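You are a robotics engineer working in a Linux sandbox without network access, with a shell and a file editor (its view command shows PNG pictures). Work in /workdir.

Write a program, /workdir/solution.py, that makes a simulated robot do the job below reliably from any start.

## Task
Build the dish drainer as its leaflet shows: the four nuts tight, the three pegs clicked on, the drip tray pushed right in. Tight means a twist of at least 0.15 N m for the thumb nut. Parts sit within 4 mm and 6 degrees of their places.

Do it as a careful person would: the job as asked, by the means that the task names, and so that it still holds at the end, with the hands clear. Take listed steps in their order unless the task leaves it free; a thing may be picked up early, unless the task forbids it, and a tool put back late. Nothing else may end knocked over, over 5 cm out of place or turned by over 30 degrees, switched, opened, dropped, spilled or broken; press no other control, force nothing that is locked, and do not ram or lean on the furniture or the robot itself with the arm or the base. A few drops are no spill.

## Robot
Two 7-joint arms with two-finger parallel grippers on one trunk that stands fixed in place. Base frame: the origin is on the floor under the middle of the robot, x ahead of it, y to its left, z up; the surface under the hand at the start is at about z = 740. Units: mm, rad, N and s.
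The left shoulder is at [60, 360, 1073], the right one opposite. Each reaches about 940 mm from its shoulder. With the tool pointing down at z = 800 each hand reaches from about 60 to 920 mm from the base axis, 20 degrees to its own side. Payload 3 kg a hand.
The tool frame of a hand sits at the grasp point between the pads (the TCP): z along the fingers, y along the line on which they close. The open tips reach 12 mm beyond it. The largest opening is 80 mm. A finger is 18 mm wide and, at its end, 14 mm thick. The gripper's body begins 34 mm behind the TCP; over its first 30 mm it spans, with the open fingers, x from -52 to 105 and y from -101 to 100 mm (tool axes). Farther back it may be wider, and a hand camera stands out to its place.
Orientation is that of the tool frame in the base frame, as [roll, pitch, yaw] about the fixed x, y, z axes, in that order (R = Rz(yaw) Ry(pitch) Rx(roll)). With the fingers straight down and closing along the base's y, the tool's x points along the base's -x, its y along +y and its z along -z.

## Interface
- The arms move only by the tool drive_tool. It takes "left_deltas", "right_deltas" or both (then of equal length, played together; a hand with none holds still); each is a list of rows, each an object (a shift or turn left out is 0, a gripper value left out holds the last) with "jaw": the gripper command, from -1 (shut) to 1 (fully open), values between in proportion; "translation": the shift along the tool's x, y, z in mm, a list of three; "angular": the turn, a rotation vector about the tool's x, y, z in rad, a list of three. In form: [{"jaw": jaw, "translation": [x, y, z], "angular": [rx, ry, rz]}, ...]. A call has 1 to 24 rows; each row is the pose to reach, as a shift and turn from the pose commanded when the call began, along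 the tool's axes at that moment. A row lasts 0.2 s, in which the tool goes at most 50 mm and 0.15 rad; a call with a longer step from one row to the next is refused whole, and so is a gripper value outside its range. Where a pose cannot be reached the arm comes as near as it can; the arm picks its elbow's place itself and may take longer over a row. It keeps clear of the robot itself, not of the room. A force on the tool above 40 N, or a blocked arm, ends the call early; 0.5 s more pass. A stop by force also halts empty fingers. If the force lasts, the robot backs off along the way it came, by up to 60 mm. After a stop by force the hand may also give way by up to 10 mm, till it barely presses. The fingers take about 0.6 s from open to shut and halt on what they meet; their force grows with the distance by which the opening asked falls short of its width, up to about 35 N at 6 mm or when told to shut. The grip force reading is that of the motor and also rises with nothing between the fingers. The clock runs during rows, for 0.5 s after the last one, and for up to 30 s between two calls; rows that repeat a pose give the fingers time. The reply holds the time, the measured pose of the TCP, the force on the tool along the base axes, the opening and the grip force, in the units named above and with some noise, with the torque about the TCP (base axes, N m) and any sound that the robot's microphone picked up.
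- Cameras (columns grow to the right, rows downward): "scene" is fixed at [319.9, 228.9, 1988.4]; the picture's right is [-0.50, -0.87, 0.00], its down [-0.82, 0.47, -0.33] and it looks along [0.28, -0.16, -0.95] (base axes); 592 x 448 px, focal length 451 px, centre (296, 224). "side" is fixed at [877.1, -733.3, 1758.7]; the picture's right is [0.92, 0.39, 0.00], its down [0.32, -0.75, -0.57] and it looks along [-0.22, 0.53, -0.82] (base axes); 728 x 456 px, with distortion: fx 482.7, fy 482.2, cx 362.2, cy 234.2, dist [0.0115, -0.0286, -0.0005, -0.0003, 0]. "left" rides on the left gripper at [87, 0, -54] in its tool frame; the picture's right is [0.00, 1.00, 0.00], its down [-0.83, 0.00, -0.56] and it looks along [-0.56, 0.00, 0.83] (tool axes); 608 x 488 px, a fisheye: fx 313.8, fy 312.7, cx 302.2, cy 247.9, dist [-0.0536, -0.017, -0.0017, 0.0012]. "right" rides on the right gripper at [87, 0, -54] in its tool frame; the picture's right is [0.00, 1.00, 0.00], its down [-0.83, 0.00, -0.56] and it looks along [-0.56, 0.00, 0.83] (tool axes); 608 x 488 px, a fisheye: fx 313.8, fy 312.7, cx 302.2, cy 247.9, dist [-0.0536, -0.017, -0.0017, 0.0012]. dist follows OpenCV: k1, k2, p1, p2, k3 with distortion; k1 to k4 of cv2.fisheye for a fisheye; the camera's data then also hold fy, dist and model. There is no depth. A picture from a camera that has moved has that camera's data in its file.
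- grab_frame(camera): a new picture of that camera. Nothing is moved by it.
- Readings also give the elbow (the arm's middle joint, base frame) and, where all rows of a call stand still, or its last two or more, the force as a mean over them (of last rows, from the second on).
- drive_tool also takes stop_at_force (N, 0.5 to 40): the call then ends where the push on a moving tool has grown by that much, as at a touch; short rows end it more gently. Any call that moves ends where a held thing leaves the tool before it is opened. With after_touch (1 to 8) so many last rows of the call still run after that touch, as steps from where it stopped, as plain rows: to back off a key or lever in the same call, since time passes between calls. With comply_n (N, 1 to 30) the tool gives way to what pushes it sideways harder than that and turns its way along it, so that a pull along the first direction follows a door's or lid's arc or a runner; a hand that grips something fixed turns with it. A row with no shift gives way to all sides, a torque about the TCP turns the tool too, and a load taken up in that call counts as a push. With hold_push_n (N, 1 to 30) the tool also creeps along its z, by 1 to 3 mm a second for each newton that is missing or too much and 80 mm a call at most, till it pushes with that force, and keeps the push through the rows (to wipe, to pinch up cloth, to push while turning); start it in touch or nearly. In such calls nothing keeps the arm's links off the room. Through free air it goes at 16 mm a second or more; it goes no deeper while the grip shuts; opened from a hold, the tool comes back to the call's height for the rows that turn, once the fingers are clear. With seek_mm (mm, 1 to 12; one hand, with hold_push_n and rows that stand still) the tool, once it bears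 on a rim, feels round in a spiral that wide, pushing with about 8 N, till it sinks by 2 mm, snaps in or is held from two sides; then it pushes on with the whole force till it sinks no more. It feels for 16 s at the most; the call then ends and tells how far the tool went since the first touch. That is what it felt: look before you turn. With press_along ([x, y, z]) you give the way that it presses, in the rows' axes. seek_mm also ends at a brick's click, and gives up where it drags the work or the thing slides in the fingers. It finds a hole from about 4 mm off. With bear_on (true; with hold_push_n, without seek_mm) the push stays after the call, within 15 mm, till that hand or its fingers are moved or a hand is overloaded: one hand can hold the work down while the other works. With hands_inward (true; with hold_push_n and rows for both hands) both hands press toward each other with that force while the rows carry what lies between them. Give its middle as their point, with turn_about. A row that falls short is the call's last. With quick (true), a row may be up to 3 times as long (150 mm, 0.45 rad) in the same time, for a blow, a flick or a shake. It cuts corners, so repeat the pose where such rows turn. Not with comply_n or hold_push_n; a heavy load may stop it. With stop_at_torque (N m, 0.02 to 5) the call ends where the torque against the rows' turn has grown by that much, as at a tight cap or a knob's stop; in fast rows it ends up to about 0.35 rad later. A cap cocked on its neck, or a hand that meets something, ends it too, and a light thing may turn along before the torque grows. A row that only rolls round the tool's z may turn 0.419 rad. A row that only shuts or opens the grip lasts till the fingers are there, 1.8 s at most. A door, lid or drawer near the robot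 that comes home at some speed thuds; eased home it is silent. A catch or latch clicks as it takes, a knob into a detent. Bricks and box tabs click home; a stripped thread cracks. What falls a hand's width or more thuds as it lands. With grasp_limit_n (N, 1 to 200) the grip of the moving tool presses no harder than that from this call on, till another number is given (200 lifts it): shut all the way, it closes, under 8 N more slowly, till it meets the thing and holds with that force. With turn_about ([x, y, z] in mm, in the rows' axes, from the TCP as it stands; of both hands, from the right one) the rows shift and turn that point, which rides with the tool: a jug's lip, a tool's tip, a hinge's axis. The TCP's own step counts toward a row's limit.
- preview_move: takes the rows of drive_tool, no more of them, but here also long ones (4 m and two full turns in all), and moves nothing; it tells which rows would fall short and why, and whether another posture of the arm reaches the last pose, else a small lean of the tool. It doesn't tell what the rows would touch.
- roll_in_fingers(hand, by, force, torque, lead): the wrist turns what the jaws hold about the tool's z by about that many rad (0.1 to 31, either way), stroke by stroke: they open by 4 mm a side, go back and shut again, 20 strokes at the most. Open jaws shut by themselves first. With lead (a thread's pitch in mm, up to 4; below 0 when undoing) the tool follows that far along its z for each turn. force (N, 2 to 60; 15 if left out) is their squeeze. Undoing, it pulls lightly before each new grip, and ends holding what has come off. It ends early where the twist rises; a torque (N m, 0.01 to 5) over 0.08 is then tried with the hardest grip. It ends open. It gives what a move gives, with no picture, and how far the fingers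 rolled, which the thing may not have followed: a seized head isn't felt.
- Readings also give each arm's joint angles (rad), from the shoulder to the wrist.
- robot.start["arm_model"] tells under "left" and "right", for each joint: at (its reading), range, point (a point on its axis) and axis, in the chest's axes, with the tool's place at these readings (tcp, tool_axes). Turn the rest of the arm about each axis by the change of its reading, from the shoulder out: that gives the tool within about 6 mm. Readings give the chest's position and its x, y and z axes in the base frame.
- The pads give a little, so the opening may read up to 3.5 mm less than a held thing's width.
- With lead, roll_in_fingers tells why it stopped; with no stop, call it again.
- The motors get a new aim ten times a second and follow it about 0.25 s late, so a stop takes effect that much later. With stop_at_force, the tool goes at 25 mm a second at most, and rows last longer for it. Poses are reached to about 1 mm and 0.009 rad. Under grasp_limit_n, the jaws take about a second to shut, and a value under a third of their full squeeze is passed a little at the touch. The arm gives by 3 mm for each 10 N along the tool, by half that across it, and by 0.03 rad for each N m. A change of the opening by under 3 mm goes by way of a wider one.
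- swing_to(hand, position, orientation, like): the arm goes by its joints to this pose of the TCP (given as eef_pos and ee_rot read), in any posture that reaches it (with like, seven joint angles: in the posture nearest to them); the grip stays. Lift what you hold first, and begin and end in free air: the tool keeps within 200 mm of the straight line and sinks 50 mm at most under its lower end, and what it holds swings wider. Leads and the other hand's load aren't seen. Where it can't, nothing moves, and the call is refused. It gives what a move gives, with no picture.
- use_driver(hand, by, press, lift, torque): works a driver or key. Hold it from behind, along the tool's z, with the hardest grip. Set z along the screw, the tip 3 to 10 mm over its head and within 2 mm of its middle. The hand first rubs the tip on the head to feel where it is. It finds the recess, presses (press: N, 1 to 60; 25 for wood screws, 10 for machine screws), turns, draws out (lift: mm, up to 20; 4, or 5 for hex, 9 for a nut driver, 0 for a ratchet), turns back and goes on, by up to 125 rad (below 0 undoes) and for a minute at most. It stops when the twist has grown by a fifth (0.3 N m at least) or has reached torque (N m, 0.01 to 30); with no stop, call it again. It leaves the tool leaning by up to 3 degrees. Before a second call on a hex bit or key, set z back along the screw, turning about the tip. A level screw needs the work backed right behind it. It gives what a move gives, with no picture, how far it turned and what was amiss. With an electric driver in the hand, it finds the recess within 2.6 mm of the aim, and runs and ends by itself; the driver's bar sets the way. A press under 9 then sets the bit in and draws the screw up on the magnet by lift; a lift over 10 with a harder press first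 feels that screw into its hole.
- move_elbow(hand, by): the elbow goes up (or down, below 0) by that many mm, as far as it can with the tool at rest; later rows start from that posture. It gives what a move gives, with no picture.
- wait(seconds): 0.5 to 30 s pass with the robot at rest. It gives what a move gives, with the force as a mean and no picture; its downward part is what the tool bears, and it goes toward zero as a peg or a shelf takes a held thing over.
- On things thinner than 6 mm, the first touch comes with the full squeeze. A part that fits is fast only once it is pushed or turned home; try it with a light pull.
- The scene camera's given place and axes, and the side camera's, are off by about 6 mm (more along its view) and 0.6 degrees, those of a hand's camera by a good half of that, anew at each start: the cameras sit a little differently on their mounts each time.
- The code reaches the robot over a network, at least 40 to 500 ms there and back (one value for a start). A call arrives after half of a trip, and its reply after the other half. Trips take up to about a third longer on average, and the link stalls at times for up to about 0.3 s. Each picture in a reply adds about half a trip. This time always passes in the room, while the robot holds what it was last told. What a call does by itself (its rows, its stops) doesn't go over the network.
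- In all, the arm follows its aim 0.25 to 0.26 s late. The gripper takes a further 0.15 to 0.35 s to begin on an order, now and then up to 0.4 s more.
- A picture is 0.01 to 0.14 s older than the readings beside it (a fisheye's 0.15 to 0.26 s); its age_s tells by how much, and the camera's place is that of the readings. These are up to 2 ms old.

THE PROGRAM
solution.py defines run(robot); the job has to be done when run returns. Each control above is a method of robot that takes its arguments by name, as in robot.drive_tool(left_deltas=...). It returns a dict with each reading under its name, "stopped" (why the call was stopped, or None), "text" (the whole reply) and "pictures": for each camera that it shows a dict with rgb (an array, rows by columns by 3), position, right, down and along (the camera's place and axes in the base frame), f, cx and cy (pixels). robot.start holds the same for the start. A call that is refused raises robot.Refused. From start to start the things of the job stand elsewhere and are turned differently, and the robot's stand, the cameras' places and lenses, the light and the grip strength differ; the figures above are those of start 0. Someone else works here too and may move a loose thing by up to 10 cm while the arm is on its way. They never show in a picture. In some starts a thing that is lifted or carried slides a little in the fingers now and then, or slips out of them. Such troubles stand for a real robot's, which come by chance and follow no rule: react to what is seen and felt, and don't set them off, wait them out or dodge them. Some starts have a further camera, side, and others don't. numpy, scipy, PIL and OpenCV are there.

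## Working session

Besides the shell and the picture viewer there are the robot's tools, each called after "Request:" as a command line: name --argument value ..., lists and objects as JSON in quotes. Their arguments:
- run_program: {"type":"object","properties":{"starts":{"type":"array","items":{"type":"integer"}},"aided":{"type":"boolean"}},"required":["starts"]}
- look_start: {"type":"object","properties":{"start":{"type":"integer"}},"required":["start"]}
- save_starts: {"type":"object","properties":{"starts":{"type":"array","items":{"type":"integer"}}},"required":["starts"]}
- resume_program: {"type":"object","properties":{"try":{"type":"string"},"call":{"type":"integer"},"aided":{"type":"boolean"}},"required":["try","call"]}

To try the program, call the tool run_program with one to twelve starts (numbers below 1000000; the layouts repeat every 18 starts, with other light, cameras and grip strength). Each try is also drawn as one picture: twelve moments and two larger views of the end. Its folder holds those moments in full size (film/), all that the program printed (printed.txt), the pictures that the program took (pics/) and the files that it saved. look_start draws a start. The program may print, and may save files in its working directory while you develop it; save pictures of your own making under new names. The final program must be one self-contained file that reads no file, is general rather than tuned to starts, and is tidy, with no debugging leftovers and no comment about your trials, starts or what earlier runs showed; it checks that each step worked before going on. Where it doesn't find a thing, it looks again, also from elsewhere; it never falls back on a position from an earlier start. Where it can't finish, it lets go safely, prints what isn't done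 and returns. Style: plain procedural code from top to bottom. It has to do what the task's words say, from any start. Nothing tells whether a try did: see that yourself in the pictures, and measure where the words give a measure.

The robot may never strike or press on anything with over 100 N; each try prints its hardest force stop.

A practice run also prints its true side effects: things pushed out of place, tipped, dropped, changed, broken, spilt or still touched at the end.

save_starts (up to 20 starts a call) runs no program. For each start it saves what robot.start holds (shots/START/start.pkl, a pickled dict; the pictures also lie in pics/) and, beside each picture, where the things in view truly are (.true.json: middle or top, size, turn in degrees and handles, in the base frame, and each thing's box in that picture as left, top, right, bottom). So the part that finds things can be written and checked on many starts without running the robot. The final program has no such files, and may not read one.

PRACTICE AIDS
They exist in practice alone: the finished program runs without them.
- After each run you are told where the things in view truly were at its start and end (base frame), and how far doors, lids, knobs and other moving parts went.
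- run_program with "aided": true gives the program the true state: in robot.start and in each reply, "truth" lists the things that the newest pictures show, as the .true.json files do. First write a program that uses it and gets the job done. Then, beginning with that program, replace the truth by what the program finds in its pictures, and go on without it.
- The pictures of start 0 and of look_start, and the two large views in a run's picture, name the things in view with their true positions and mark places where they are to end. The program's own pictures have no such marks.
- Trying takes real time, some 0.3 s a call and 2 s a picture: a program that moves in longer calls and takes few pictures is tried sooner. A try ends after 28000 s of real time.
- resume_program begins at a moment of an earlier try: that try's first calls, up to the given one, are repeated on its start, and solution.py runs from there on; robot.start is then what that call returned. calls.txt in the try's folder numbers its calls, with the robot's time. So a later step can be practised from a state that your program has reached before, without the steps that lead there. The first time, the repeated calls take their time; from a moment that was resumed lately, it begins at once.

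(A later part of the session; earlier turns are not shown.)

Request:
run_program --starts '[46,34,23,27,26,29,31,32,33,35,21,24]' --aided true

```text
start 46: the program ran to its end; ended at 449 s after 101 calls; force stops 0; side effects: none; picture: runs/028_start46/film.png
truly, at the start (base frame, mm): drainer frame middle [736.0, 56.0, 776.0], turned 2.0 degrees; drainer drip tray middle [415.0, 489.0, 760.0], turned -88.0 degrees; square post middle [639.0, -195.0, 831.0], turned -90.0 degrees; square post middle [639.0, -285.0, 831.0], turned -90.0 degrees; square post middle [719.0, -195.0, 831.0], turned -90.0 degrees; square post middle [719.0, -285.0, 831.0], turned -90.0 degrees; upper basket middle [655.0, 499.0, 774.0], turned -88.0 degrees; drainer cutlery cup middle [517.0, -305.0, 798.0], turned 10.0 degrees; thumb nut middle [415.0, -83.0, 749.0], turned -102.0 degrees; thumb nut middle [294.0, -202.0, 753.0], turned -90.0 degrees; thumb nut middle [389.0, -253.0, 757.0], turned 106.0 degrees; thumb nut middle [332.0, -385.0, 757.0], turned -86.0 degrees; glass peg middle [447.0, -78.0, 750.0], turned -80.0 degrees; glass peg middle [456.0, -205.0, 779.0], turned -134.0 degrees; glass peg middle [422.0, -336.0, 779.0], turned -66.0 degrees; parts board middle [539.0, -265.0, 759.0], turned -90.0 degrees
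truly, at the end (base frame, mm): drainer frame middle [736.0, 56.0, 776.0], turned 2.0 degrees; drainer drip tray middle [415.0, 489.0, 760.0], turned -88.0 degrees; square post middle [639.0, -195.0, 831.0], turned -90.0 degrees; square post middle [639.0, -285.0, 831.0], turned -90.0 degrees; square post middle [719.0, -195.0, 831.0], turned -90.0 degrees; square post middle [719.0, -285.0, 831.0], turned -90.0 degrees; upper basket middle [655.0, 499.0, 774.0], turned -88.0 degrees; drainer cutlery cup middle [517.0, -305.0, 798.0], turned 10.0 degrees; thumb nut middle [415.0, -83.0, 749.0], turned -102.0 degrees; thumb nut middle [294.0, -202.0, 753.0], turned -90.0 degrees; thumb nut middle [389.0, -253.0, 757.0], turned 106.0 degrees; thumb nut middle [332.0, -385.0, 757.0], turned -86.0 degrees; glass peg middle [447.0, -78.0, 750.0], turned -80.0 degrees; glass peg middle [456.0, -205.0, 779.0], turned -134.0 degrees; glass peg middle [422.0, -336.0, 779.0], turned -66.0 degrees
Setback: the peg cannot be moved to a free place.
Setback: the peg cannot be moved to a free place.
Setback: the peg cannot be moved to a free place.
Setback: the peg cannot be moved to a free place.
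Setback: the peg cannot be moved to a free place.
Setback: the peg cannot be moved to a free place.
Not done: basket, tray, cup, post, post, post, post, peg, peg, peg, nut, nut, nut, nut

start 34: the program ran to its end; ended at 1720 s after 739 calls; force stops 0; side effects: none; picture: runs/028_start34/film.png
truly, at the start (base frame, mm): drainer frame middle [665.0, -70.0, 776.0], turned -170.0 degrees; drainer drip tray middle [432.0, 234.0, 760.0], turned -103.0 degrees; square post middle [689.0, -345.0, 831.0], turned -90.0 degrees; square post middle [689.0, -435.0, 831.0], turned -90.0 degrees; square post middle [769.0, -345.0, 831.0], turned -90.0 degrees; square post middle [769.0, -435.0, 831.0], turned -90.0 degrees; upper basket middle [711.0, 330.0, 774.0], turned -89.0 degrees; drainer cutlery cup middle [423.0, -633.0, 790.0], turned 79.0 degrees; thumb nut middle [367.0, -231.0, 749.0], turned 150.0 degrees; thumb nut middle [405.0, -345.0, 757.0], turned -175.0 degrees; thumb nut middle [409.0, -445.0, 757.0], turned -90.0 degrees; thumb nut middle [340.0, -473.0, 749.0], turned 8.0 degrees; glass peg middle [426.0, -182.0, 771.0], turned -159.0 degrees; glass peg middle [515.0, -328.0, 779.0], turned -36.0 degrees; glass peg middle [474.0, -450.0, 779.0], turned 96.0 degrees; parts board middle [589.0, -415.0, 759.0], turned -90.0 degrees
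truly, at the end (base frame, mm): drainer frame middle [601.0, -99.0, 776.0], turned -81.0 degrees; drainer drip tray middle [582.0, -72.0, 752.0], turned -81.0 degrees; square post middle [703.0, -195.0, 853.0], turned 7.0 degrees; square post middle [535.0, -223.0, 853.0], turned 9.0 degrees; square post middle [658.0, 81.0, 853.0], turned 99.0 degrees; square post middle [490.0, 53.0, 853.0], turned -172.0 degrees; upper basket middle [589.0, -72.0, 916.0], turned -81.0 degrees; drainer cutlery cup middle [624.0, -242.0, 807.0], turned 99.0 degrees; thumb nut middle [703.0, -195.0, 935.0], turned 80.0 degrees; thumb nut middle [535.0, -223.0, 935.0], turned 164.0 degrees; thumb nut middle [491.0, 53.0, 935.0], turned 1.0 degrees; thumb nut middle [658.0, 81.0, 935.0], turned -77.0 degrees; glass peg middle [493.0, -87.0, 956.0], turned -134.0 degrees; glass peg middle [481.0, -13.0, 956.0], turned -118.0 degrees; glass peg middle [505.0, -161.0, 956.0], turned 135.0 degrees

start 23: the program ran to its end; ended at 1953 s after 743 calls; force stops 0; side effects: none; picture: runs/028_start23/film.png
truly, at the start (base frame, mm): drainer frame middle [730.0, -44.0, 776.0], turned 19.0 degrees; drainer drip tray middle [389.0, 384.0, 760.0], turned 68.0 degrees; square post middle [627.0, -309.0, 831.0], turned -91.0 degrees; square post middle [625.0, -399.0, 831.0], turned -91.0 degrees; square post middle [707.0, -311.0, 831.0], turned -91.0 degrees; square post middle [705.0, -401.0, 831.0], turned -91.0 degrees; upper basket middle [645.0, 355.0, 774.0], turned -93.0 degrees; drainer cutlery cup middle [846.0, -327.0, 790.0], turned 127.0 degrees; thumb nut middle [357.0, -127.0, 749.0], turned -100.0 degrees; thumb nut middle [304.0, -345.0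, 757.0], turned 88.0 degrees; thumb nut middle [287.0, -390.0, 754.0], turned 158.0 degrees; thumb nut middle [375.0, -468.0, 757.0], turned -47.0 degrees; glass peg middle [459.0, -323.0, 779.0], turned -74.0 degrees; glass peg middle [462.0, -385.0, 779.0], turned 104.0 degrees; glass peg middle [466.0, -461.0, 779.0], turned -171.0 degrees
truly, at the end (base frame, mm): drainer frame middle [568.0, -84.0, 776.0], turned -90.0 degrees; drainer drip tray middle [553.0, -56.0, 752.0], turned -90.0 degrees; square post middle [652.0, -196.0, 853.0], turned -3.0 degrees; square post middle [482.0, -195.0, 853.0], turned -3.0 degrees; square post middle [654.0, 84.0, 853.0], turned 88.0 degrees; square post middle [484.0, 84.0, 853.0], turned 177.0 degrees; upper basket middle [560.0, -56.0, 916.0], turned -90.0 degrees; drainer cutlery cup middle [568.0, -229.0, 807.0], turned 90.0 degrees; thumb nut middle [484.0, 84.0, 935.0], turned -103.0 degrees; thumb nut middle [482.0, -195.0, 935.0], turned 83.0 degrees; thumb nut middle [652.0, -196.0, 935.0], turned -91.0 degrees; thumb nut middle [654.0, 84.0, 935.0], turned -160.0 degrees; glass peg middle [463.0, 20.0, 957.0], turned 165.0 degrees; glass peg middle [462.0, -131.0, 957.0], turned -46.0 degrees; glass peg middle [463.0, -56.0, 957.0], turned -97.0 degrees

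start 27: the program ran to its end; ended at 1622 s after 717 calls; force stops 0; side effects: none; picture: runs/028_start27/film.png
truly, at the start (base frame, mm): drainer frame middle [634.0, 22.0, 776.0], turned 179.0 degrees; drainer drip tray middle [356.0, 390.0, 760.0], turned -81.0 degrees; square post middle [643.0, -259.0, 831.0], turned -88.0 degrees; square post middle [646.0, -349.0, 831.0], turned -88.0 degrees; square post middle [723.0, -257.0, 831.0], turned -88.0 degrees; square post middle [726.0, -347.0, 831.0], turned -88.0 degrees; upper basket middle [655.0, 460.0, 774.0], turned -84.0 degrees; drainer cutlery cup middle [496.0, -204.0, 798.0], turned 27.0 degrees; thumb nut middle [312.0, -116.0, 749.0], turned -11.0 degrees; thumb nut middle [282.0, -205.0, 749.0], turned 88.0 degrees; thumb nut middle [307.0, -352.0, 754.0], turned 102.0 degrees; thumb nut middle [340.0, -421.0, 757.0], turned -54.0 degrees; glass peg middle [423.0, -133.0, 771.0], turned -80.0 degrees; glass peg middle [413.0, -325.0, 779.0], turned -175.0 degrees; glass peg middle [417.0, -403.0, 779.0], turned 25.0 degrees; parts board middle [545.0, -332.0, 759.0], turned -88.0 degrees
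truly, at the end (base frame, mm): drainer frame middle [617.0, 14.0, 776.0], turned -99.0 degrees; drainer drip tray middle [607.0, 44.0, 752.0], turned -99.0 degrees; square post middle [515.0, -83.0, 853.0], turned -102.0 degrees; square post middle [683.0, -111.0, 853.0], turned -11.0 degrees; square post middle [561.0, 194.0, 853.0], turned -10.0 degrees; square post middle [729.0, 166.0, 853.0], turned -102.0 degrees; upper basket middle [615.0, 43.0, 916.0], turned -99.0 degrees; drainer cutlery cup middle [593.0, -129.0, 807.0], turned 80.0 degrees; thumb nut middle [728.0, 166.0, 935.0], turned 12.0 degrees; thumb nut middle [560.0, 194.0, 935.0], turned -78.0 degrees; thumb nut middle [515.0, -83.0, 935.0], turned 98.0 degrees; thumb nut middle [683.0, -111.0, 935.0], turned -61.0 degrees; glass peg middle [531.0, 133.0, 956.0], turned -118.0 degrees; glass peg middle [507.0, -16.0, 957.0], turned -170.0 degrees; glass peg middle [519.0, 58.0, 956.0], turned 29.0 degrees

start 26: the program ran to its end; ended at 1634 s after 663 calls; force stops 0; side effects: none; picture: runs/028_start26/film.png
truly, at the start (base frame, mm): drainer frame middle [690.0, 51.0, 776.0], turned -5.0 degrees; drainer drip tray middle [479.0, 441.0, 760.0], turned -97.0 degrees; square post middle [739.0, -295.0, 831.0], turned -90.0 degrees; square post middle [739.0, -385.0, 831.0], turned -90.0 degrees; square post middle [819.0, -295.0, 831.0], turned -90.0 degrees; square post middle [819.0, -385.0, 831.0], turned -90.0 degrees; upper basket middle [759.0, 365.0, 774.0], turned -90.0 degrees; drainer cutlery cup middle [792.0, -131.0, 790.0], turned 55.0 degrees; thumb nut middle [393.0, -202.0, 749.0], turned -26.0 degrees; thumb nut middle [392.0, -361.0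, 749.0], turned 139.0 degrees; thumb nut middle [449.0, -400.0, 757.0], turned -57.0 degrees; thumb nut middle [430.0, -542.0, 749.0], turned -6.0 degrees; glass peg middle [515.0, -296.0, 779.0], turned 167.0 degrees; glass peg middle [524.0, -340.0, 779.0], turned 140.0 degrees; glass peg middle [508.0, -408.0, 779.0], turned -27.0 degrees; parts board middle [639.0, -365.0, 759.0], turned -90.0 degrees
truly, at the end (base frame, mm): drainer frame middle [571.0, -30.0, 776.0], turned -90.0 degrees; drainer drip tray middle [554.0, 0.0, 752.0], turned -90.0 degrees; square post middle [486.0, -141.0, 853.0], turned 178.0 degrees; square post middle [656.0, -142.0, 853.0], turned -2.0 degrees; square post middle [657.0, 138.0, 853.0], turned -93.0 degrees; square post middle [487.0, 139.0, 853.0], turned 177.0 degrees; upper basket middle [563.0, -1.0, 916.0], turned -90.0 degrees; drainer cutlery cup middle [571.0, -174.0, 807.0], turned 91.0 degrees; thumb nut middle [656.0, -142.0, 935.0], turned -80.0 degrees; thumb nut middle [486.0, -141.0, 935.0], turned -20.0 degrees; thumb nut middle [657.0, 138.0, 935.0], turned 41.0 degrees; thumb nut middle [487.0, 139.0, 935.0], turned -67.0 degrees; glass peg middle [466.0, 74.0, 956.0], turned 61.0 degrees; glass peg middle [466.0, -1.0, 956.0], turned 169.0 degrees; glass peg middle [465.0, -76.0, 956.0], turned -27.0 degrees
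Setback: the nut is no longer where it was seen.

start 29: the program ran to its end; ended at 1619 s after 704 calls; force stops 0; side effects: none; picture: runs/028_start29/film.png
truly, at the start (base frame, mm): drainer frame middle [685.0, -100.0, 776.0], turned -10.0 degrees; drainer drip tray middle [448.0, 346.0, 760.0], turned -94.0 degrees; square post middle [689.0, -345.0, 831.0], turned -90.0 degrees; square post middle [689.0, -435.0, 831.0], turned -90.0 degrees; square post middle [769.0, -345.0, 831.0], turned -90.0 degrees; square post middle [769.0, -435.0, 831.0], turned -90.0 degrees; upper basket middle [689.0, 330.0, 774.0], turned -94.0 degrees; drainer cutlery cup middle [795.0, -521.0, 798.0], turned 66.0 degrees; thumb nut middle [414.0, -199.0, 749.0], turned 144.0 degrees; thumb nut middle [337.0, -350.0, 749.0], turned -175.0 degrees; thumb nut middle [383.0, -443.0, 757.0], turned -169.0 degrees; thumb nut middle [391.0, -583.0, 749.0], turned -179.0 degrees; glass peg middle [416.0, -368.0, 779.0], turned -54.0 degrees; glass peg middle [510.0, -393.0, 779.0], turned 50.0 degrees; glass peg middle [416.0, -497.0, 779.0], turned 123.0 degrees; parts board middle [589.0, -415.0, 759.0], turned -90.0 degrees
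truly, at the end (base frame, mm): drainer frame middle [568.0, -113.0, 776.0], turned -90.0 degrees; drainer drip tray middle [552.0, -86.0, 752.0], turned -90.0 degrees; square post middle [482.0, -225.0, 854.0], turned -92.0 degrees; square post middle [652.0, -225.0, 853.0], turned -1.0 degrees; square post middle [484.0, 56.0, 853.0], turned -2.0 degrees; square post middle [654.0, 54.0, 854.0], turned 88.0 degrees; upper basket middle [561.0, -84.0, 916.0], turned -90.0 degrees; drainer cutlery cup middle [568.0, -258.0, 807.0], turned -91.0 degrees; thumb nut middle [651.0, -224.0, 935.0], turned 123.0 degrees; thumb nut middle [654.0, 54.0, 935.0], turned 123.0 degrees; thumb nut middle [484.0, 56.0, 935.0], turned -55.0 degrees; thumb nut middle [482.0, -225.0, 935.0], turned -119.0 degrees; glass peg middle [463.0, -158.0, 956.0], turned -23.0 degrees; glass peg middle [464.0, -84.0, 956.0], turned -12.0 degrees; glass peg middle [464.0, -9.0, 956.0], turned 48.0 degrees
Setback: the left hand did not get to its place.

start 31: the program ran to its end; ended at 1808 s after 728 calls; force stops 0; side effects: none; picture: runs/028_start31/film.png
truly, at the start (base frame, mm): drainer frame middle [616.0, 94.0, 776.0], turned 7.0 degrees; drainer drip tray middle [369.0, 443.0, 760.0], turned -91.0 degrees; square post middle [639.0, -195.0, 831.0], turned -90.0 degrees; square post middle [639.0, -285.0, 831.0], turned -90.0 degrees; square post middle [719.0, -195.0, 831.0], turned -90.0 degrees; square post middle [719.0, -285.0, 831.0], turned -90.0 degrees; upper basket middle [623.0, 537.0, 774.0], turned -78.0 degrees; drainer cutlery cup middle [715.0, -87.0, 790.0], turned 178.0 degrees; thumb nut middle [381.0, -193.0, 757.0], turned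 147.0 degrees; thumb nut middle [330.0, -244.0, 757.0], turned -92.0 degrees; thumb nut middle [271.0, -261.0, 749.0], turned 114.0 degrees; thumb nut middle [326.0, -441.0, 749.0], turned 154.0 degrees; glass peg middle [468.0, -113.0, 771.0], turned 145.0 degrees; glass peg middle [412.0, -243.0, 779.0], turned -131.0 degrees; glass peg middle [419.0, -333.0, 779.0], turned -15.0 degrees; parts board middle [539.0, -265.0, 759.0], turned -90.0 degrees
truly, at the end (base frame, mm): drainer frame middle [543.0, 29.0, 776.0], turned -89.0 degrees; drainer drip tray middle [528.0, 56.0, 752.0], turned -89.0 degrees; square post middle [629.0, -82.0, 853.0], turned -92.0 degrees; square post middle [459.0, -83.0, 853.0], turned 1.0 degrees; square post middle [456.0, 197.0, 853.0], turned 179.0 degrees; square post middle [626.0, 198.0, 853.0], turned -91.0 degrees; upper basket middle [535.0, 58.0, 916.0], turned -89.0 degrees; drainer cutlery cup middle [545.0, -117.0, 807.0], turned 91.0 degrees; thumb nut middle [629.0, -82.0, 935.0], turned 109.0 degrees; thumb nut middle [456.0, 197.0, 935.0], turned 118.0 degrees; thumb nut middle [626.0, 198.0, 935.0], turned 13.0 degrees; thumb nut middle [459.0, -83.0, 935.0], turned 157.0 degrees; glass peg middle [437.0, 131.0, 956.0], turned 161.0 degrees; glass peg middle [439.0, -19.0, 956.0], turned -115.0 degrees; glass peg middle [438.0, 56.0, 956.0], turned 0.0 degrees

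start 32: the program ran to its end; ended at 1661 s after 722 calls; force stops 0; side effects: none; picture: runs/028_start32/film.png
truly, at the start (base frame, mm): drainer frame middle [471.0, -109.0, 776.0], turned 3.0 degrees; drainer drip tray middle [365.0, 264.0, 760.0], turned -178.0 degrees; square post middle [639.0, -295.0, 831.0], turned -90.0 degrees; square post middle [639.0, -385.0, 831.0], turned -90.0 degrees; square post middle [719.0, -295.0, 831.0], turned -90.0 degrees; square post middle [719.0, -385.0, 831.0], turned -90.0 degrees; upper basket middle [636.0, 330.0, 774.0], turned -88.0 degrees; drainer cutlery cup middle [852.0, -295.0, 790.0], turned 139.0 degrees; thumb nut middle [335.0, -254.0, 757.0], turned -145.0 degrees; thumb nut middle [311.0, -321.0, 757.0], turned 53.0 degrees; thumb nut middle [318.0, -426.0, 757.0], turned -136.0 degrees; thumb nut middle [471.0, -551.0, 749.0], turned -65.0 degrees; glass peg middle [511.0, -270.0, 779.0], turned 60.0 degrees; glass peg middle [442.0, -314.0, 779.0], turned 29.0 degrees; glass peg middle [476.0, -403.0, 779.0], turned 56.0 degrees; parts board middle [539.0, -365.0, 759.0], turned -90.0 degrees
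truly, at the end (base frame, mm): drainer frame middle [568.0, -71.0, 776.0], turned -90.0 degrees; drainer drip tray middle [552.0, -44.0, 752.0], turned -90.0 degrees; square post middle [653.0, -182.0, 853.0], turned -2.0 degrees; square post middle [483.0, -184.0, 853.0], turned -90.0 degrees; square post middle [481.0, 97.0, 853.0], turned -2.0 degrees; square post middle [651.0, 98.0, 853.0], turned 89.0 degrees; upper basket middle [560.0, -42.0, 916.0], turned -90.0 degrees; drainer cutlery cup middle [569.0, -215.0, 807.0], turned 91.0 degrees; thumb nut middle [651.0, 97.0, 935.0], turned 160.0 degrees; thumb nut middle [483.0, -184.0, 935.0], turned 67.0 degrees; thumb nut middle [653.0, -182.0, 935.0], turned -16.0 degrees; thumb nut middle [481.0, 97.0, 935.0], turned -127.0 degrees; glass peg middle [463.0, -43.0, 956.0], turned -1.0 degrees; glass peg middle [462.0, 32.0, 956.0], turned -45.0 degrees; glass peg middle [463.0, -118.0, 956.0], turned 86.0 degrees
Setback: the cup is no longer where it was seen.

start 33: the program ran to its end; ended at 1717 s after 660 calls; force stops 0; side effects: none; picture: runs/028_start33/film.png
truly, at the start (base frame, mm): drainer frame middle [589.0, 89.0, 776.0], turned 163.0 degrees; drainer drip tray middle [484.0, 439.0, 760.0], turned -92.0 degrees; square post middle [739.0, -245.0, 831.0], turned -90.0 degrees; square post middle [739.0, -335.0, 831.0], turned -90.0 degrees; square post middle [819.0, -245.0, 831.0], turned -90.0 degrees; square post middle [819.0, -335.0, 831.0], turned -90.0 degrees; upper basket middle [724.0, 432.0, 774.0], turned -92.0 degrees; drainer cutlery cup middle [893.0, -305.0, 795.0], turned -88.0 degrees; thumb nut middle [449.0, -189.0, 757.0], turned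 134.0 degrees; thumb nut middle [389.0, -297.0, 749.0], turned -64.0 degrees; thumb nut middle [424.0, -353.0, 757.0], turned 46.0 degrees; thumb nut middle [472.0, -411.0, 757.0], turned 116.0 degrees; glass peg middle [594.0, -238.0, 779.0], turned -5.0 degrees; glass peg middle [543.0, -265.0, 779.0], turned 167.0 degrees; glass peg middle [572.0, -369.0, 779.0], turned -94.0 degrees; parts board middle [639.0, -315.0, 759.0], turned -90.0 degrees
truly, at the end (base frame, mm): drainer frame middle [568.0, 13.0, 776.0], turned -91.0 degrees; drainer drip tray middle [553.0, 41.0, 752.0], turned -91.0 degrees; square post middle [653.0, -99.0, 853.0], turned -2.0 degrees; square post middle [482.0, -98.0, 853.0], turned -93.0 degrees; square post middle [655.0, 181.0, 853.0], turned -93.0 degrees; square post middle [485.0, 183.0, 853.0], turned 178.0 degrees; upper basket middle [561.0, 42.0, 916.0], turned -91.0 degrees; drainer cutlery cup middle [566.0, -133.0, 807.0], turned 89.0 degrees; thumb nut middle [485.0, 183.0, 935.0], turned -43.0 degrees; thumb nut middle [482.0, -98.0, 935.0], turned 141.0 degrees; thumb nut middle [653.0, -99.0, 935.0], turned -107.0 degrees; thumb nut middle [655.0, 180.0, 935.0], turned -34.0 degrees; glass peg middle [465.0, 118.0, 956.0], turned -126.0 degrees; glass peg middle [463.0, -32.0, 956.0], turned 151.0 degrees; glass peg middle [464.0, 43.0, 956.0], turned -126.0 degrees

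start 35: the program ran to its end; ended at 1915 s after 828 calls; force stops 1, the hardest at 40 N; side effects: none; picture: runs/028_start35/film.png
truly, at the start (base frame, mm): drainer frame middle [629.0, -8.0, 776.0], turned 11.0 degrees; drainer drip tray middle [441.0, 365.0, 760.0], turned -90.0 degrees; square post middle [689.0, -245.0, 831.0], turned -90.0 degrees; square post middle [689.0, -335.0, 831.0], turned -90.0 degrees; square post middle [769.0, -245.0, 831.0], turned -90.0 degrees; square post middle [769.0, -335.0, 831.0], turned -90.0 degrees; upper basket middle [702.0, 404.0, 774.0], turned -93.0 degrees; drainer cutlery cup middle [935.0, -300.0, 790.0], turned 24.0 degrees; thumb nut middle [430.0, -248.0, 757.0], turned 168.0 degrees; thumb nut middle [323.0, -261.0, 749.0], turned -83.0 degrees; thumb nut middle [339.0, -333.0, 749.0], turned 32.0 degrees; thumb nut middle [397.0, -426.0, 757.0], turned -57.0 degrees; glass peg middle [483.0, -214.0, 779.0], turned -177.0 degrees; glass peg middle [455.0, -325.0, 779.0], turned -149.0 degrees; glass peg middle [525.0, -385.0, 779.0], turned -36.0 degrees; parts board middle [582.0, 410.0, 744.0], turned -93.0 degrees
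truly, at the end (base frame, mm): drainer frame middle [575.0, 0.0, 776.0], turned -81.0 degrees; drainer drip tray middle [556.0, 25.0, 752.0], turned -81.0 degrees; square post middle [676.0, -97.0, 853.0], turned -84.0 degrees; square post middle [508.0, -123.0, 853.0], turned 7.0 degrees; square post middle [465.0, 153.0, 853.0], turned 7.0 degrees; square post middle [633.0, 180.0, 853.0], turned -82.0 degrees; upper basket middle [563.0, 28.0, 916.0], turned -81.0 degrees; drainer cutlery cup middle [597.0, -141.0, 807.0], turned 99.0 degrees; thumb nut middle [676.0, -97.0, 935.0], turned -146.0 degrees; thumb nut middle [633.0, 180.0, 935.0], turned -153.0 degrees; thumb nut middle [465.0, 153.0, 935.0], turned -110.0 degrees; thumb nut middle [508.0, -123.0, 935.0], turned 156.0 degrees; glass peg middle [455.0, 87.0, 956.0], turned 102.0 degrees; glass peg middle [479.0, -62.0, 956.0], turned -111.0 degrees; glass peg middle [467.0, 13.0, 956.0], turned -1.0 degrees
Setback: a post is nowhere to be seen.
Setback: the tray does not lie before the frame.

start 21: the program ran to its end; ended at 1517 s after 673 calls; force stops 0; side effects: none; picture: runs/028_start21/film.png
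truly, at the start (base frame, mm): drainer frame middle [578.0, -35.0, 776.0], turned 26.0 degrees; drainer drip tray middle [454.0, 377.0, 760.0], turned -85.0 degrees; square post middle [689.0, -295.0, 831.0], turned -90.0 degrees; square post middle [689.0, -385.0, 831.0], turned -90.0 degrees; square post middle [769.0, -295.0, 831.0], turned -90.0 degrees; square post middle [769.0, -385.0, 831.0], turned -90.0 degrees; upper basket middle [694.0, 397.0, 774.0], turned -85.0 degrees; drainer cutlery cup middle [669.0, -464.0, 798.0], turned -3.0 degrees; thumb nut middle [377.0, -276.0, 757.0], turned 175.0 degrees; thumb nut middle [389.0, -329.0, 757.0], turned -32.0 degrees; thumb nut middle [317.0, -305.0, 749.0], turned -75.0 degrees; thumb nut middle [393.0, -398.0, 757.0], turned 98.0 degrees; glass peg middle [504.0, -253.0, 779.0], turned -75.0 degrees; glass peg middle [489.0, -360.0, 779.0], turned -90.0 degrees; glass peg middle [513.0, -422.0, 779.0], turned -117.0 degrees; parts board middle [589.0, -365.0, 759.0], turned -90.0 degrees
truly, at the end (base frame, mm): drainer frame middle [598.0, -44.0, 776.0], turned -82.0 degrees; drainer drip tray middle [578.0, -19.0, 752.0], turned -81.0 degrees; square post middle [530.0, -168.0, 853.0], turned 8.0 degrees; square post middle [698.0, -143.0, 853.0], turned 5.0 degrees; square post middle [489.0, 110.0, 853.0], turned 7.0 degrees; square post middle [659.0, 135.0, 853.0], turned 97.0 degrees; upper basket middle [586.0, -18.0, 916.0], turned -82.0 degrees; drainer cutlery cup middle [617.0, -187.0, 807.0], turned 98.0 degrees; thumb nut middle [530.0, -168.0, 935.0], turned -70.0 degrees; thumb nut middle [698.0, -143.0, 935.0], turned -120.0 degrees; thumb nut middle [659.0, 135.0, 935.0],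 turned -135.0 degrees; thumb nut middle [489.0, 110.0, 935.0], turned 77.0 degrees; glass peg middle [479.0, 42.0, 956.0], turned -157.0 degrees; glass peg middle [500.0, -106.0, 956.0], turned -112.0 degrees; glass peg middle [490.0, -32.0, 956.0], turned -79.0 degrees

start 24: the program ran to its end; ended at 2037 s after 649 calls; force stops 0; side effects: none; picture: runs/028_start24/film.png
truly, at the start (base frame, mm): drainer frame middle [538.0, 65.0, 776.0], turned 27.0 degrees; drainer drip tray middle [414.0, 433.0, 760.0], turned -173.0 degrees; square post middle [689.0, -245.0, 831.0], turned -90.0 degrees; square post middle [689.0, -335.0, 831.0], turned -90.0 degrees; square post middle [769.0, -245.0, 831.0], turned -90.0 degrees; square post middle [769.0, -335.0, 831.0], turned -90.0 degrees; upper basket middle [690.0, 434.0, 774.0], turned -95.0 degrees; drainer cutlery cup middle [682.0, -427.0, 798.0], turned -66.0 degrees; thumb nut middle [361.0, -151.0, 749.0], turned -107.0 degrees; thumb nut middle [409.0, -290.0, 757.0], turned -90.0 degrees; thumb nut middle [340.0, -313.0, 749.0], turned -62.0 degrees; thumb nut middle [368.0, -405.0, 757.0], turned -124.0 degrees; glass peg middle [509.0, -144.0, 771.0], turned -83.0 degrees; glass peg middle [475.0, -280.0, 779.0], turned -100.0 degrees; glass peg middle [482.0, -400.0, 779.0], turned -12.0 degrees; parts board middle [570.0, 444.0, 744.0], turned -95.0 degrees
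truly, at the end (base frame, mm): drainer frame middle [566.0, -15.0, 776.0], turned -99.0 degrees; drainer drip tray middle [556.0, 16.0, 752.0], turned -99.0 degrees; square post middle [633.0, -139.0, 854.0], turned -99.0 degrees; square post middle [465.0, -113.0, 853.0], turned -9.0 degrees; square post middle [597.0, 85.0, 861.0], turned -164.0 degrees; square post middle [769.0, -335.0, 831.0], turned -90.0 degrees; upper basket middle [690.0, 434.0, 774.0], turned -95.0 degrees; drainer cutlery cup middle [544.0, -158.0, 807.0], turned 81.0 degrees; thumb nut middle [361.0, -151.0, 749.0], turned -107.0 degrees; thumb nut middle [409.0, -290.0, 757.0], turned -90.0 degrees; thumb nut middle [340.0, -313.0, 749.0], turned -62.0 degrees; thumb nut middle [368.0, -405.0, 757.0], turned -124.0 degrees; glass peg middle [553.0, -310.0, 779.0], turned -67.0 degrees; glass peg middle [475.0, -280.0, 779.0], turned -100.0 degrees; glass peg middle [482.0, -400.0, 779.0], turned -12.0 degrees
Setback: the post slipped out of the fingers.
Setback: a post is nowhere to be seen.
Setback: a post is nowhere to be seen.
Setback: a post is nowhere to be seen.
Setback: a post is nowhere to be seen.
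Setback: a post is nowhere to be seen.
Not done: basket, post, post, peg, peg, peg, nut, nut, nut, nut
```

```bash
cd /workdir && for s in 34 23 27 26 29 31 32 33 35 21; do echo "=== $s"; grep "!\|PRINT\|FIND\|tight False\|LOCATE\|NOT SEEN" runs/028_start$s/dev.log | grep -v "heard: snap\|it sank and" | cut -c1-290; grep "tight True" runs/028_start$s/dev.log | awk '{printf "%s/%s ", $6,$8}'; echo; done; grep -B14 -A3 "slipped" runs/028_start24/dev.log | cut -c1-200; head -16 runs/028_start46/dev.log | tail -9| cut -c1-220
```

```text
=== 34
1190.2 #496  tight False turned 38.4 twist 0.19 [ 535.5 -223.7  940.4] [-3.4  1.8  0.4]
1211.4 #518  tight False turned 1.3 twist 0.20 [ 535.6 -223.6  940.6] [-0.5 -0.8  0.1]
36.2/0.22 0.6/0.26 36.3/0.32 35.9/0.32 
=== 23
 157.5 #53    FIND AGAIN nut
1007.0 #379  drainer NOT SEEN 1
1007.0 #379  LOCATE DRAINER
1021.8 #385  drainer NOT SEEN 1
1222.6 #456  drainer NOT SEEN 1
1222.6 #456  LOCATE DRAINER
1243.1 #464  drainer NOT SEEN 1
1378.9 #519  tight False turned 37.2 twist 0.17 [ 652.2 -196.7  939.3] [-0.4 -0.4  0.7]
38.1/0.24 0.2/0.26 36.6/0.25 36.7/0.29 
=== 27
 958.5 #429  drainer NOT SEEN 1
 958.5 #429  LOCATE DRAINER
 970.9 #435  drainer NOT SEEN 1
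 992.5 #448  on seat nut NOT SEEN ERR [ 0.2 -0.5  0.9] y6 tilt 0
37.9/0.29 37.7/0.25 35.8/0.24 35.8/0.30 
=== 26
1061.0 #439  PRINT Setback: the nut is no longer where it was seen.
1090.2 #447  FIND AGAIN nut
38.2/0.32 36.1/0.29 35.9/0.30 36.8/0.23 
=== 29
 802.3 #366  PRINT Setback: the left hand did not get to its place.
35.8/0.24 36.9/0.27 39.2/0.33 36.8/0.25 
=== 31
 854.9 #358  FIND AGAIN nut
1114.6 #460  drainer NOT SEEN 1
1114.6 #460  LOCATE DRAINER
1128.0 #467  drainer NOT SEEN 1
36.9/0.35 38.3/0.27 37.5/0.31 35.6/0.23 
=== 32
 403.2 #164  PRINT Setback: the cup is no longer where it was seen.
 411.7 #169  FIND AGAIN cup
 818.8 #365  drainer NOT SEEN 1
 818.8 #365  LOCATE DRAINER
 830.7 #371  drainer NOT SEEN 1
 869.0 #385  on seat nut NOT SEEN ERR [ 2.8 -1.   0.6] y-7 tilt 1
1007.8 #438  drainer NOT SEEN 1
1007.8 #438  LOCATE DRAINER
1023.0 #446  drainer NOT SEEN 1
1043.9 #459  on seat nut NOT SEEN ERR [-0.9 -0.3  0.8] y2 tilt 0
38.0/0.25 36.5/0.25 35.7/0.31 36.3/0.26 
=== 33
38.4/0.25 36.1/0.28 35.7/0.25 36.4/0.32 
=== 35
 203.5 #71  PRINT Setback: a post is nowhere to be seen.
 467.7 #172  ! drive_tool stopped in row 1 (left hand): the force on the tool passed its limit at 40 N (the readings are from after the stop); the commanded pose is now the measured one [] [426.8 486.1 767.1] [ 1.85  0.09 17.62]
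 500.1 #188  FIND AGAIN tray
 632.3 #242  PRINT Setback: the tray does not lie before the frame.
1264.4 #550  tight False turned 25.4 twist -0.00 [630.9 179.9 938.4] [1.4 0.  0.5]
11.6/0.25 37.8/0.27 38.2/0.33 35.9/0.35 
=== 21
1055.8 #459  tight False turned 37.3 twist 0.10 [ 528.7 -167.8  939.5] [ 3.2 -1.5  0. ]
36.1/0.27 1.1/0.25 35.8/0.26 36.1/0.24 
 573.0 #238  on seat post [ 0.2 -0.1  0.4] y178.7 t[0. 0.] ERR [-0.1  0.5  0. ] y-1 tilt 0
 573.0 #238  == mount post
 583.0 #243  located post [ 689.1 -334.6  748.1] y-3.2 t[-0.  0.] 0.90 ERR [0.1 0.5 0.6] y-3 tilt 0
 591.5 #247  closed right post cost 0.1 pitch 0 w 11.6 path 2
 595.2 #249  regard [ 0.   0.7 -0.2] r[0.1 0.6 0. ] 0.95 ERR [-1.1  0.2  0.7] y0 tilt 0
 600.7 #252  regard [-0.2  0.1 -0. ] r[ 0.1 -0.6 -0.1] 0.92 ERR [0.3 0.5 0.7] y0 tilt 1
 600.7 #252  drainer [-0.5 -0.1  0. ] y-0.1 t[0. 0.] 1
 612.5 #258  lowered [-0.3  0.2  0.3] y0.1 t[ 0.2 -0.1] [ 0.  -0.2  0.8] True
 623.4 #265  drainer [ 0.4  0.2 -0. ] y0.0 t[0. 0.] 2
 623.4 #265  on seat post [ 0.5 -0.5  0.7] y-178.7 t[0. 0.] ERR [-0.5  0.8  1.4] y1 tilt 0
 623.4 #265  == mount post
 632.0 #269  located post [ 768.8 -244.1  748.2] y-4.5 t[ 0.2 -0.1] 0.89 ERR [0.1 0.7 0.7] y-5 tilt 0
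 645.9 #277  closed right post cost 1.2 pitch 0 w 11.8 path 1
 649.6 #279  regard [ 0.   0.1 -0. ] r[-0.   0.1  0.2] 0.86 ERR [ 0.6  1.1 -0.1] y0 tilt 0
 655.1 #281  PRINT Setback: the post slipped out of the fingers.
 655.1 #281  RECOVER
 657.0 #282  FIND AGAIN post
 905.4 #351  PRINT Setback: a post is nowhere to be seen.
 161.2 #58  found nut ['[ 332.  -385.   748.1] y0.0 t[0. 0.]', '[ 389.  -252.9  748.1] y0.0 t[0. 0.]', '[ 295.5 -204.1  742.9] y19.3 t[-10.5  12.2]', '[415.  -83.  740.1] y0.0 t[0. 0.]']
 161.2 #58  == place_frame
 161.2 #58  site [570.   56.  740.1] y-90.0 t[0. 0.] ['peg', 'nut']
 161.2 #58  set aside peg
 209.9 #67    located peg [ 446.6 -108.3  753.5] y26.5 t[ 0.9 82.4] 1.00 ERR [ 0.1  0.5 -0.6] y1 tilt 97
 209.9 #67  PRINT Setback: the peg cannot be moved to a free place.
 209.9 #67  RECOVER
 217.6 #68  site [570.   56.  740.1] y-90.0 t[0. 0.] ['peg', 'nut']
 217.6 #68  set aside peg
```

View /workdir/runs/028_start24/film.png

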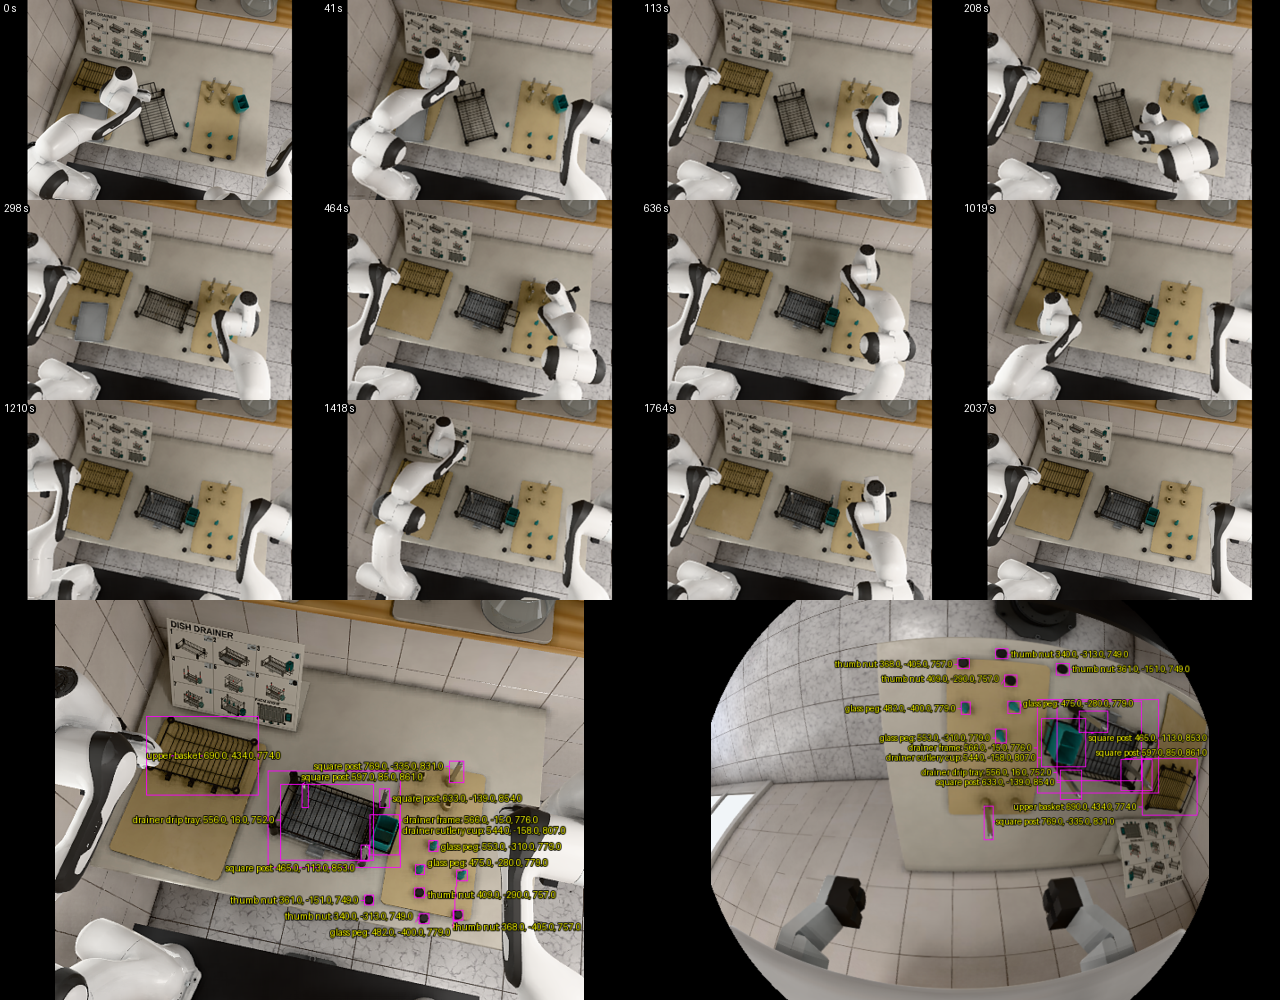

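```bash
cd /workdir && sed -n 1,40p runs/028_start35/dev.log | cut -c1-230; awk '$2>="#166" && $2<="#176" && length($2)==4' runs/028_start35/calls.log | sed -e 's/ q \[.*//' | cut -c1-300; echo; awk '$2>="#364" && $2<="#367" && length($2)==4' runs/028_start29/calls.log | cut -c1-360; grep -B2 -A3 "FIND AGAIN nut" runs/028_start{23,31}/dev.log | cut -c12-200
```

```text
   0.0 #0  == survey
  86.5 #42  calibrated [601.6 -13.5 739.9] y10.6 t[0. 0.] {'right': array([ 3.4,  1.3, -1. ,  0.2, -3.9,  4.2]), 'left': array([-1.2, -0.9, -0.6, -1.6,  6.3,  5.6])}
  86.5 #42  found basket ['[710.3 403.6 747.8] y-92.8 t[-0.  -0.1]']
  86.5 #42  found tray ['[456.7 366.1 747.5] y-90.0 t[-1.1 -0.2]']
 109.3 #47  found cup ['[ 934.6 -299.7  740.1] y23.7 t[-0.3 -0.3]']
 203.5 #71  PRINT Setback: a post is nowhere to be seen.
 203.5 #71  RECOVER
 287.2 #112  calibrated [601.6 -13.5 739.6] y10.6 t[0. 0.] {'right': array([ 2.4,  0.3, -0.7, -1.8, -1.2,  5. ]), 'left': array([-0.5, -1.2, -0.2, -2.1,  3.7,  5.4])}
 287.2 #112  found basket ['[710.5 403.6 747. ] y-92.9 t[-0. -0.]']
 287.2 #112  found tray ['[456.6 366.1 746. ] y-90.1 t[-1. -0.]']
 307.1 #117  found cup ['[ 934.7 -299.8  739.9] y23.6 t[-0.3 -0.5]']
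 307.1 #117  found post ['[ 689.4 -335.6  747.6] y-0.5 t[0.  0.3]', '[ 688.9 -245.   747.6] y-2.3 t[0.1 0.1]', '[ 769.7 -335.9  747.6] y-1.0 t[-0.1  0.2]', '[ 769.2 -244.2  747.6] y0.6 t[-0.1 -0.2]']
 307.1 #117  found peg ['[ 483.  -213.9  747.6] y0.0 t[0. 0.]', '[ 525.  -385.6  747.6] y0.0 t[0. 0.]', '[ 454.9 -325.2  747.6] y0.0 t[0. 0.]']
 339.9 #126  found nut ['[ 430.1 -247.8  747.6] y0.0 t[0. 0.]', '[ 338.7 -333.1  739.6] y0.0 t[0. 0.]', '[ 322.6 -261.7  739.6] y0.0 t[0. 0.]', '[ 397.1 -426.1  747.6] y0.0 t[0. 0.]']
 339.9 #126  == place_frame
 339.9 #126  site [570.   28.  739.6] y-81.0 t[0. 0.] []
 378.5 #131  located frame [601.6 -13.6 739.6] y10.6 t[ 0. -0.] 0.97 ERR [ 0.6 -0.4 -0.4] y-0 tilt 0
 393.9 #139  closed right frame cost 0.3 pitch 12 w 3.4 path 0
 399.5 #141  regard [-0.3 -1.5  0.3] r[-6.1  0.2 -0. ] 0.91 ERR [ 0.  -0.4  0.1] y-0 tilt 6
 428.0 #153  located frame [571.3  27.9 739.5] y-81.3 t[-0.  0.] 0.97 ERR [ 0.6 -0.3 -0.5] y-0 tilt 0
 428.0 #153  == fit_tray
 449.0 #163  located tray [457.1 365.7 747.4] y-90.0 t[-0.5 -0. ] 0.88 ERR [-0.   0.7 -0.7] y0 tilt 0
 467.7 #172  ! drive_tool stopped in row 1 (left hand): the force on the tool passed its limit at 40 N (the readings are from after the stop); the commanded pose is now the measured one [] [426.8 486.1 767.1] [ 1.85  0.09 17.62]
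 467.7 #172  closed left tray cost 0.9 pitch 18 w 5.1 path 0
 470.5 #174  regard [ 0.7 -0.6  2.2] r[0.7 7.3 0.3] 0.74 ERR [-0.9 -0.5 41.1] y0 tilt 0
 489.1 #182  lowered [-0.7  0.1 -4.1] y0.1 t[0.1 0.1] [-0.04  0.23  0.14] False
 500.1 #188  FIND AGAIN tray
 617.5 #237  found tray ['[455.8 366.4 747.1] y-89.8 t[-1.1 -0. ]']
 632.3 #242  located tray [456.1 366.  747.3] y-89.7 t[ 0.2 -0.1] 0.97 ERR [ 0.1 -0.1 -0.7] y0 tilt 0
 632.3 #242  drainer [ 0.3 -0.1  0. ] y-0.1 t[0. 0.] 2
 632.3 #242  PRINT Setback: the tray does not lie before the frame.
 632.3 #242  RECOVER
 641.7 #248  located tray [455.8 366.4 747. ] y-89.6 t[-0.5 -0.2] 0.91 ERR [-0.3  0.2 -1.1] y0 tilt 0
 662.0 #258  closed left tray cost 0.9 pitch 18 w 2.5 path 0
 664.8 #260  regard [-1.5  0.5 -1.6] r[-1.1  0.6 -0.7] 0.82 ERR [-0.4  0.4 -0.4] y1 tilt 2
 679.0 #266  lowered [0.4 0.5 0.9] y0.1 t[-0.   0.1] [ 0.6  0.2 -0.1] True
 690.2 #272  located tray [374.7  -3.9 738.3] y-81.6 t[ 0.5 -0.1] 0.89 ERR [ 1.  -0.2 -1.6] y0 tilt 0
 690.2 #272  drainer [0.  0.5 0. ] y-0.0 t[0. 0.] 2
 699.9 #277  closed left tray cost 0.4 pitch 0 w 2.9 path 0
 736.9 #292  pushed True left [-0.   0.2  0. ] y0.0 t[0. 0.]
 461.7 #167 drive move<close_on<take<start_tray<fit_tray drive_tool l 9 [ 0. -0. 50.] {'stop_at_force': 8}  [427.8 484.9 766.4] F [-0.3 -0.2  4.4] M [-0.07, -0.03, -0.02] w 19.3
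 462.9 #168 drive move<settle<close_on<take<start_tray<fit_tray drive_tool l 3 [0.6 0.3 1.5] {}  [427.8 485.1 766.4] F [ 0.98 -1.96  5.72] M [-0.13, -0.01, 0.02] w 19.5
 464.1 #169 drive move<settle<close_on<take<start_tray<fit_tray drive_tool l 3 [0.6 0.1 1.5] {}  [427.7 485.  766.4] F [ 2.44 -0.57  7.6 ] M [-0.09, -0.06, 0.02] w 19.6
 465.2 #170 drive move<settle<close_on<take<start_tray<fit_tray drive_tool l 3 [0.5 0.2 1.5] {}  [427.2 485.6 766.1] F [ 2.5  -1.8  10.05] M [-0.18, -0.09, 0.05] w 19.5
 466.4 #171 drive move<settle<close_on<take<start_tray<fit_tray drive_tool l 3 [ 0.1 -0.3  0.7] {}  [427.1 485.5 766.1] F [ 3.09 -0.64 12.52] M [-0.2, -0.06, 0.03] w 19.8
 467.7 #172 drive grip<close_on<take<start_tray<fit_tray drive_tool l 3 [0. 0. 0.] {'grasp_limit_n': 200} STOP stopped in row 1 (left hand): the force on the tool passed its limit at 40 N (the readings [426.8 486.1 767.1] F [ 1.85  0.09 17.62] M [-0.03, 0.0, 0.02] w 5.1
 470.5 #173 drive move<take<start_tray<fit_tray drive_tool l 8 [ 13.   -0.2 -43.1] {'stop_at_force': 20}  [427.2 485.7 811.2] F [0.2 0.  0.2] M [-0.04, -0.02, -0.01] w 5.1
 475.7 #175 drive travel<put_down<start_tray<fit_tray drive_tool l 15 [  36.6 -214.3 -113. ] {}  [424.  270.1 929.5] F [-0.6 -0.5 -0.8] M [0.01, 0.02, 0.01] w 5.1
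 479.3 #176 drive travel<put_down<start_tray<fit_tray drive_tool l 15 [  80.2 -152.6  141. ] {}  [327.6 114.6 807.1] F [ 0.2 -0.3  0.6] M [-0.01, 0.02, 0.0] w 5.1

 799.8 #365 drive travel<hover<mount<fit_nut drive_tool l 10 [-151.5  123.3 -174.9] {}  [ 485.  -223.5  974.4] F [ 0.2 -0.5  0.3] M [0.05, -0.02, -0.02] w 24.9 q [ 0.68  0.67  0.36  1.38 -0.27  1.15  0.77] e [ 243.  172. 1272.]
 802.3 #366 drive travel<hover<mount<fit_nut drive_tool l 10 [-71.5 316.   11.3] {}  [659.3  49.7 970.9] F [ 0.   0.1 -0.1] M [-0.01, 0.0, 0.0] w 24.9 q [ 0.14  0.52  0.4   1.65 -0.23  1.03 -0.18] e [ 274.  296. 1309.]
 814.8 #367 drive travel<put_down<recover drive_tool l 10 [ -80.5 -356.7   -4.5] {}  [ 462.7 -254.9  978.9] F [-0.3  0.2  0.1] M [-0.03, 0.04, -0.02] w 24.9 q [ 0.73  0.71  0.37  1.3  -0.22  1.17  0.9 ] e [ 239.  162. 1263.]
art23/dev.log- 139.2 #48  site [570.  -56.  740.1] y-90.0 t[0. 0.] ['nut']
art23/dev.log- 139.2 #48  set aside nut
art23/dev.log: 157.5 #53    FIND AGAIN nut
art23/dev.log- 185.7 #65    found nut ['[ 381.4 -176.   740.1] y0.0 t[0. 0.]']
art23/dev.log- 196.7 #70    located nut [ 381.1 -175.7  740.1] y0.0 t[0. 0.] 0.96 ERR [0.1 0.3 0.5] y-7 tilt 0
art23/dev.log- 216.9 #78    closed right nut cost 1.5 pitch 0 w 25.3 path 1

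art31/dev.log- 832.9 #350  on seat basket [-0. -0.  0.] y0.0 t[0. 0.] ERR [-1.5 -0.5 -0.9] y-0 tilt 0
art31/dev.log- 832.9 #350  == fit_nut
art31/dev.log: 854.9 #358  FIND AGAIN nut
art31/dev.log- 871.2 #366  found nut ['[ 282.5 -233.9  739.7] y0.0 t[0. 0.]']
art31/dev.log- 883.9 #371  located nut [ 282.4 -233.4  739.7] y0.0 t[0. 0.] 0.84 ERR [-0.6 -0.4  0.1] y-6 tilt 0
art31/dev.log- 923.0 #386  closed left nut cost 3.3 pitch 12 w 25.1 path 0
```

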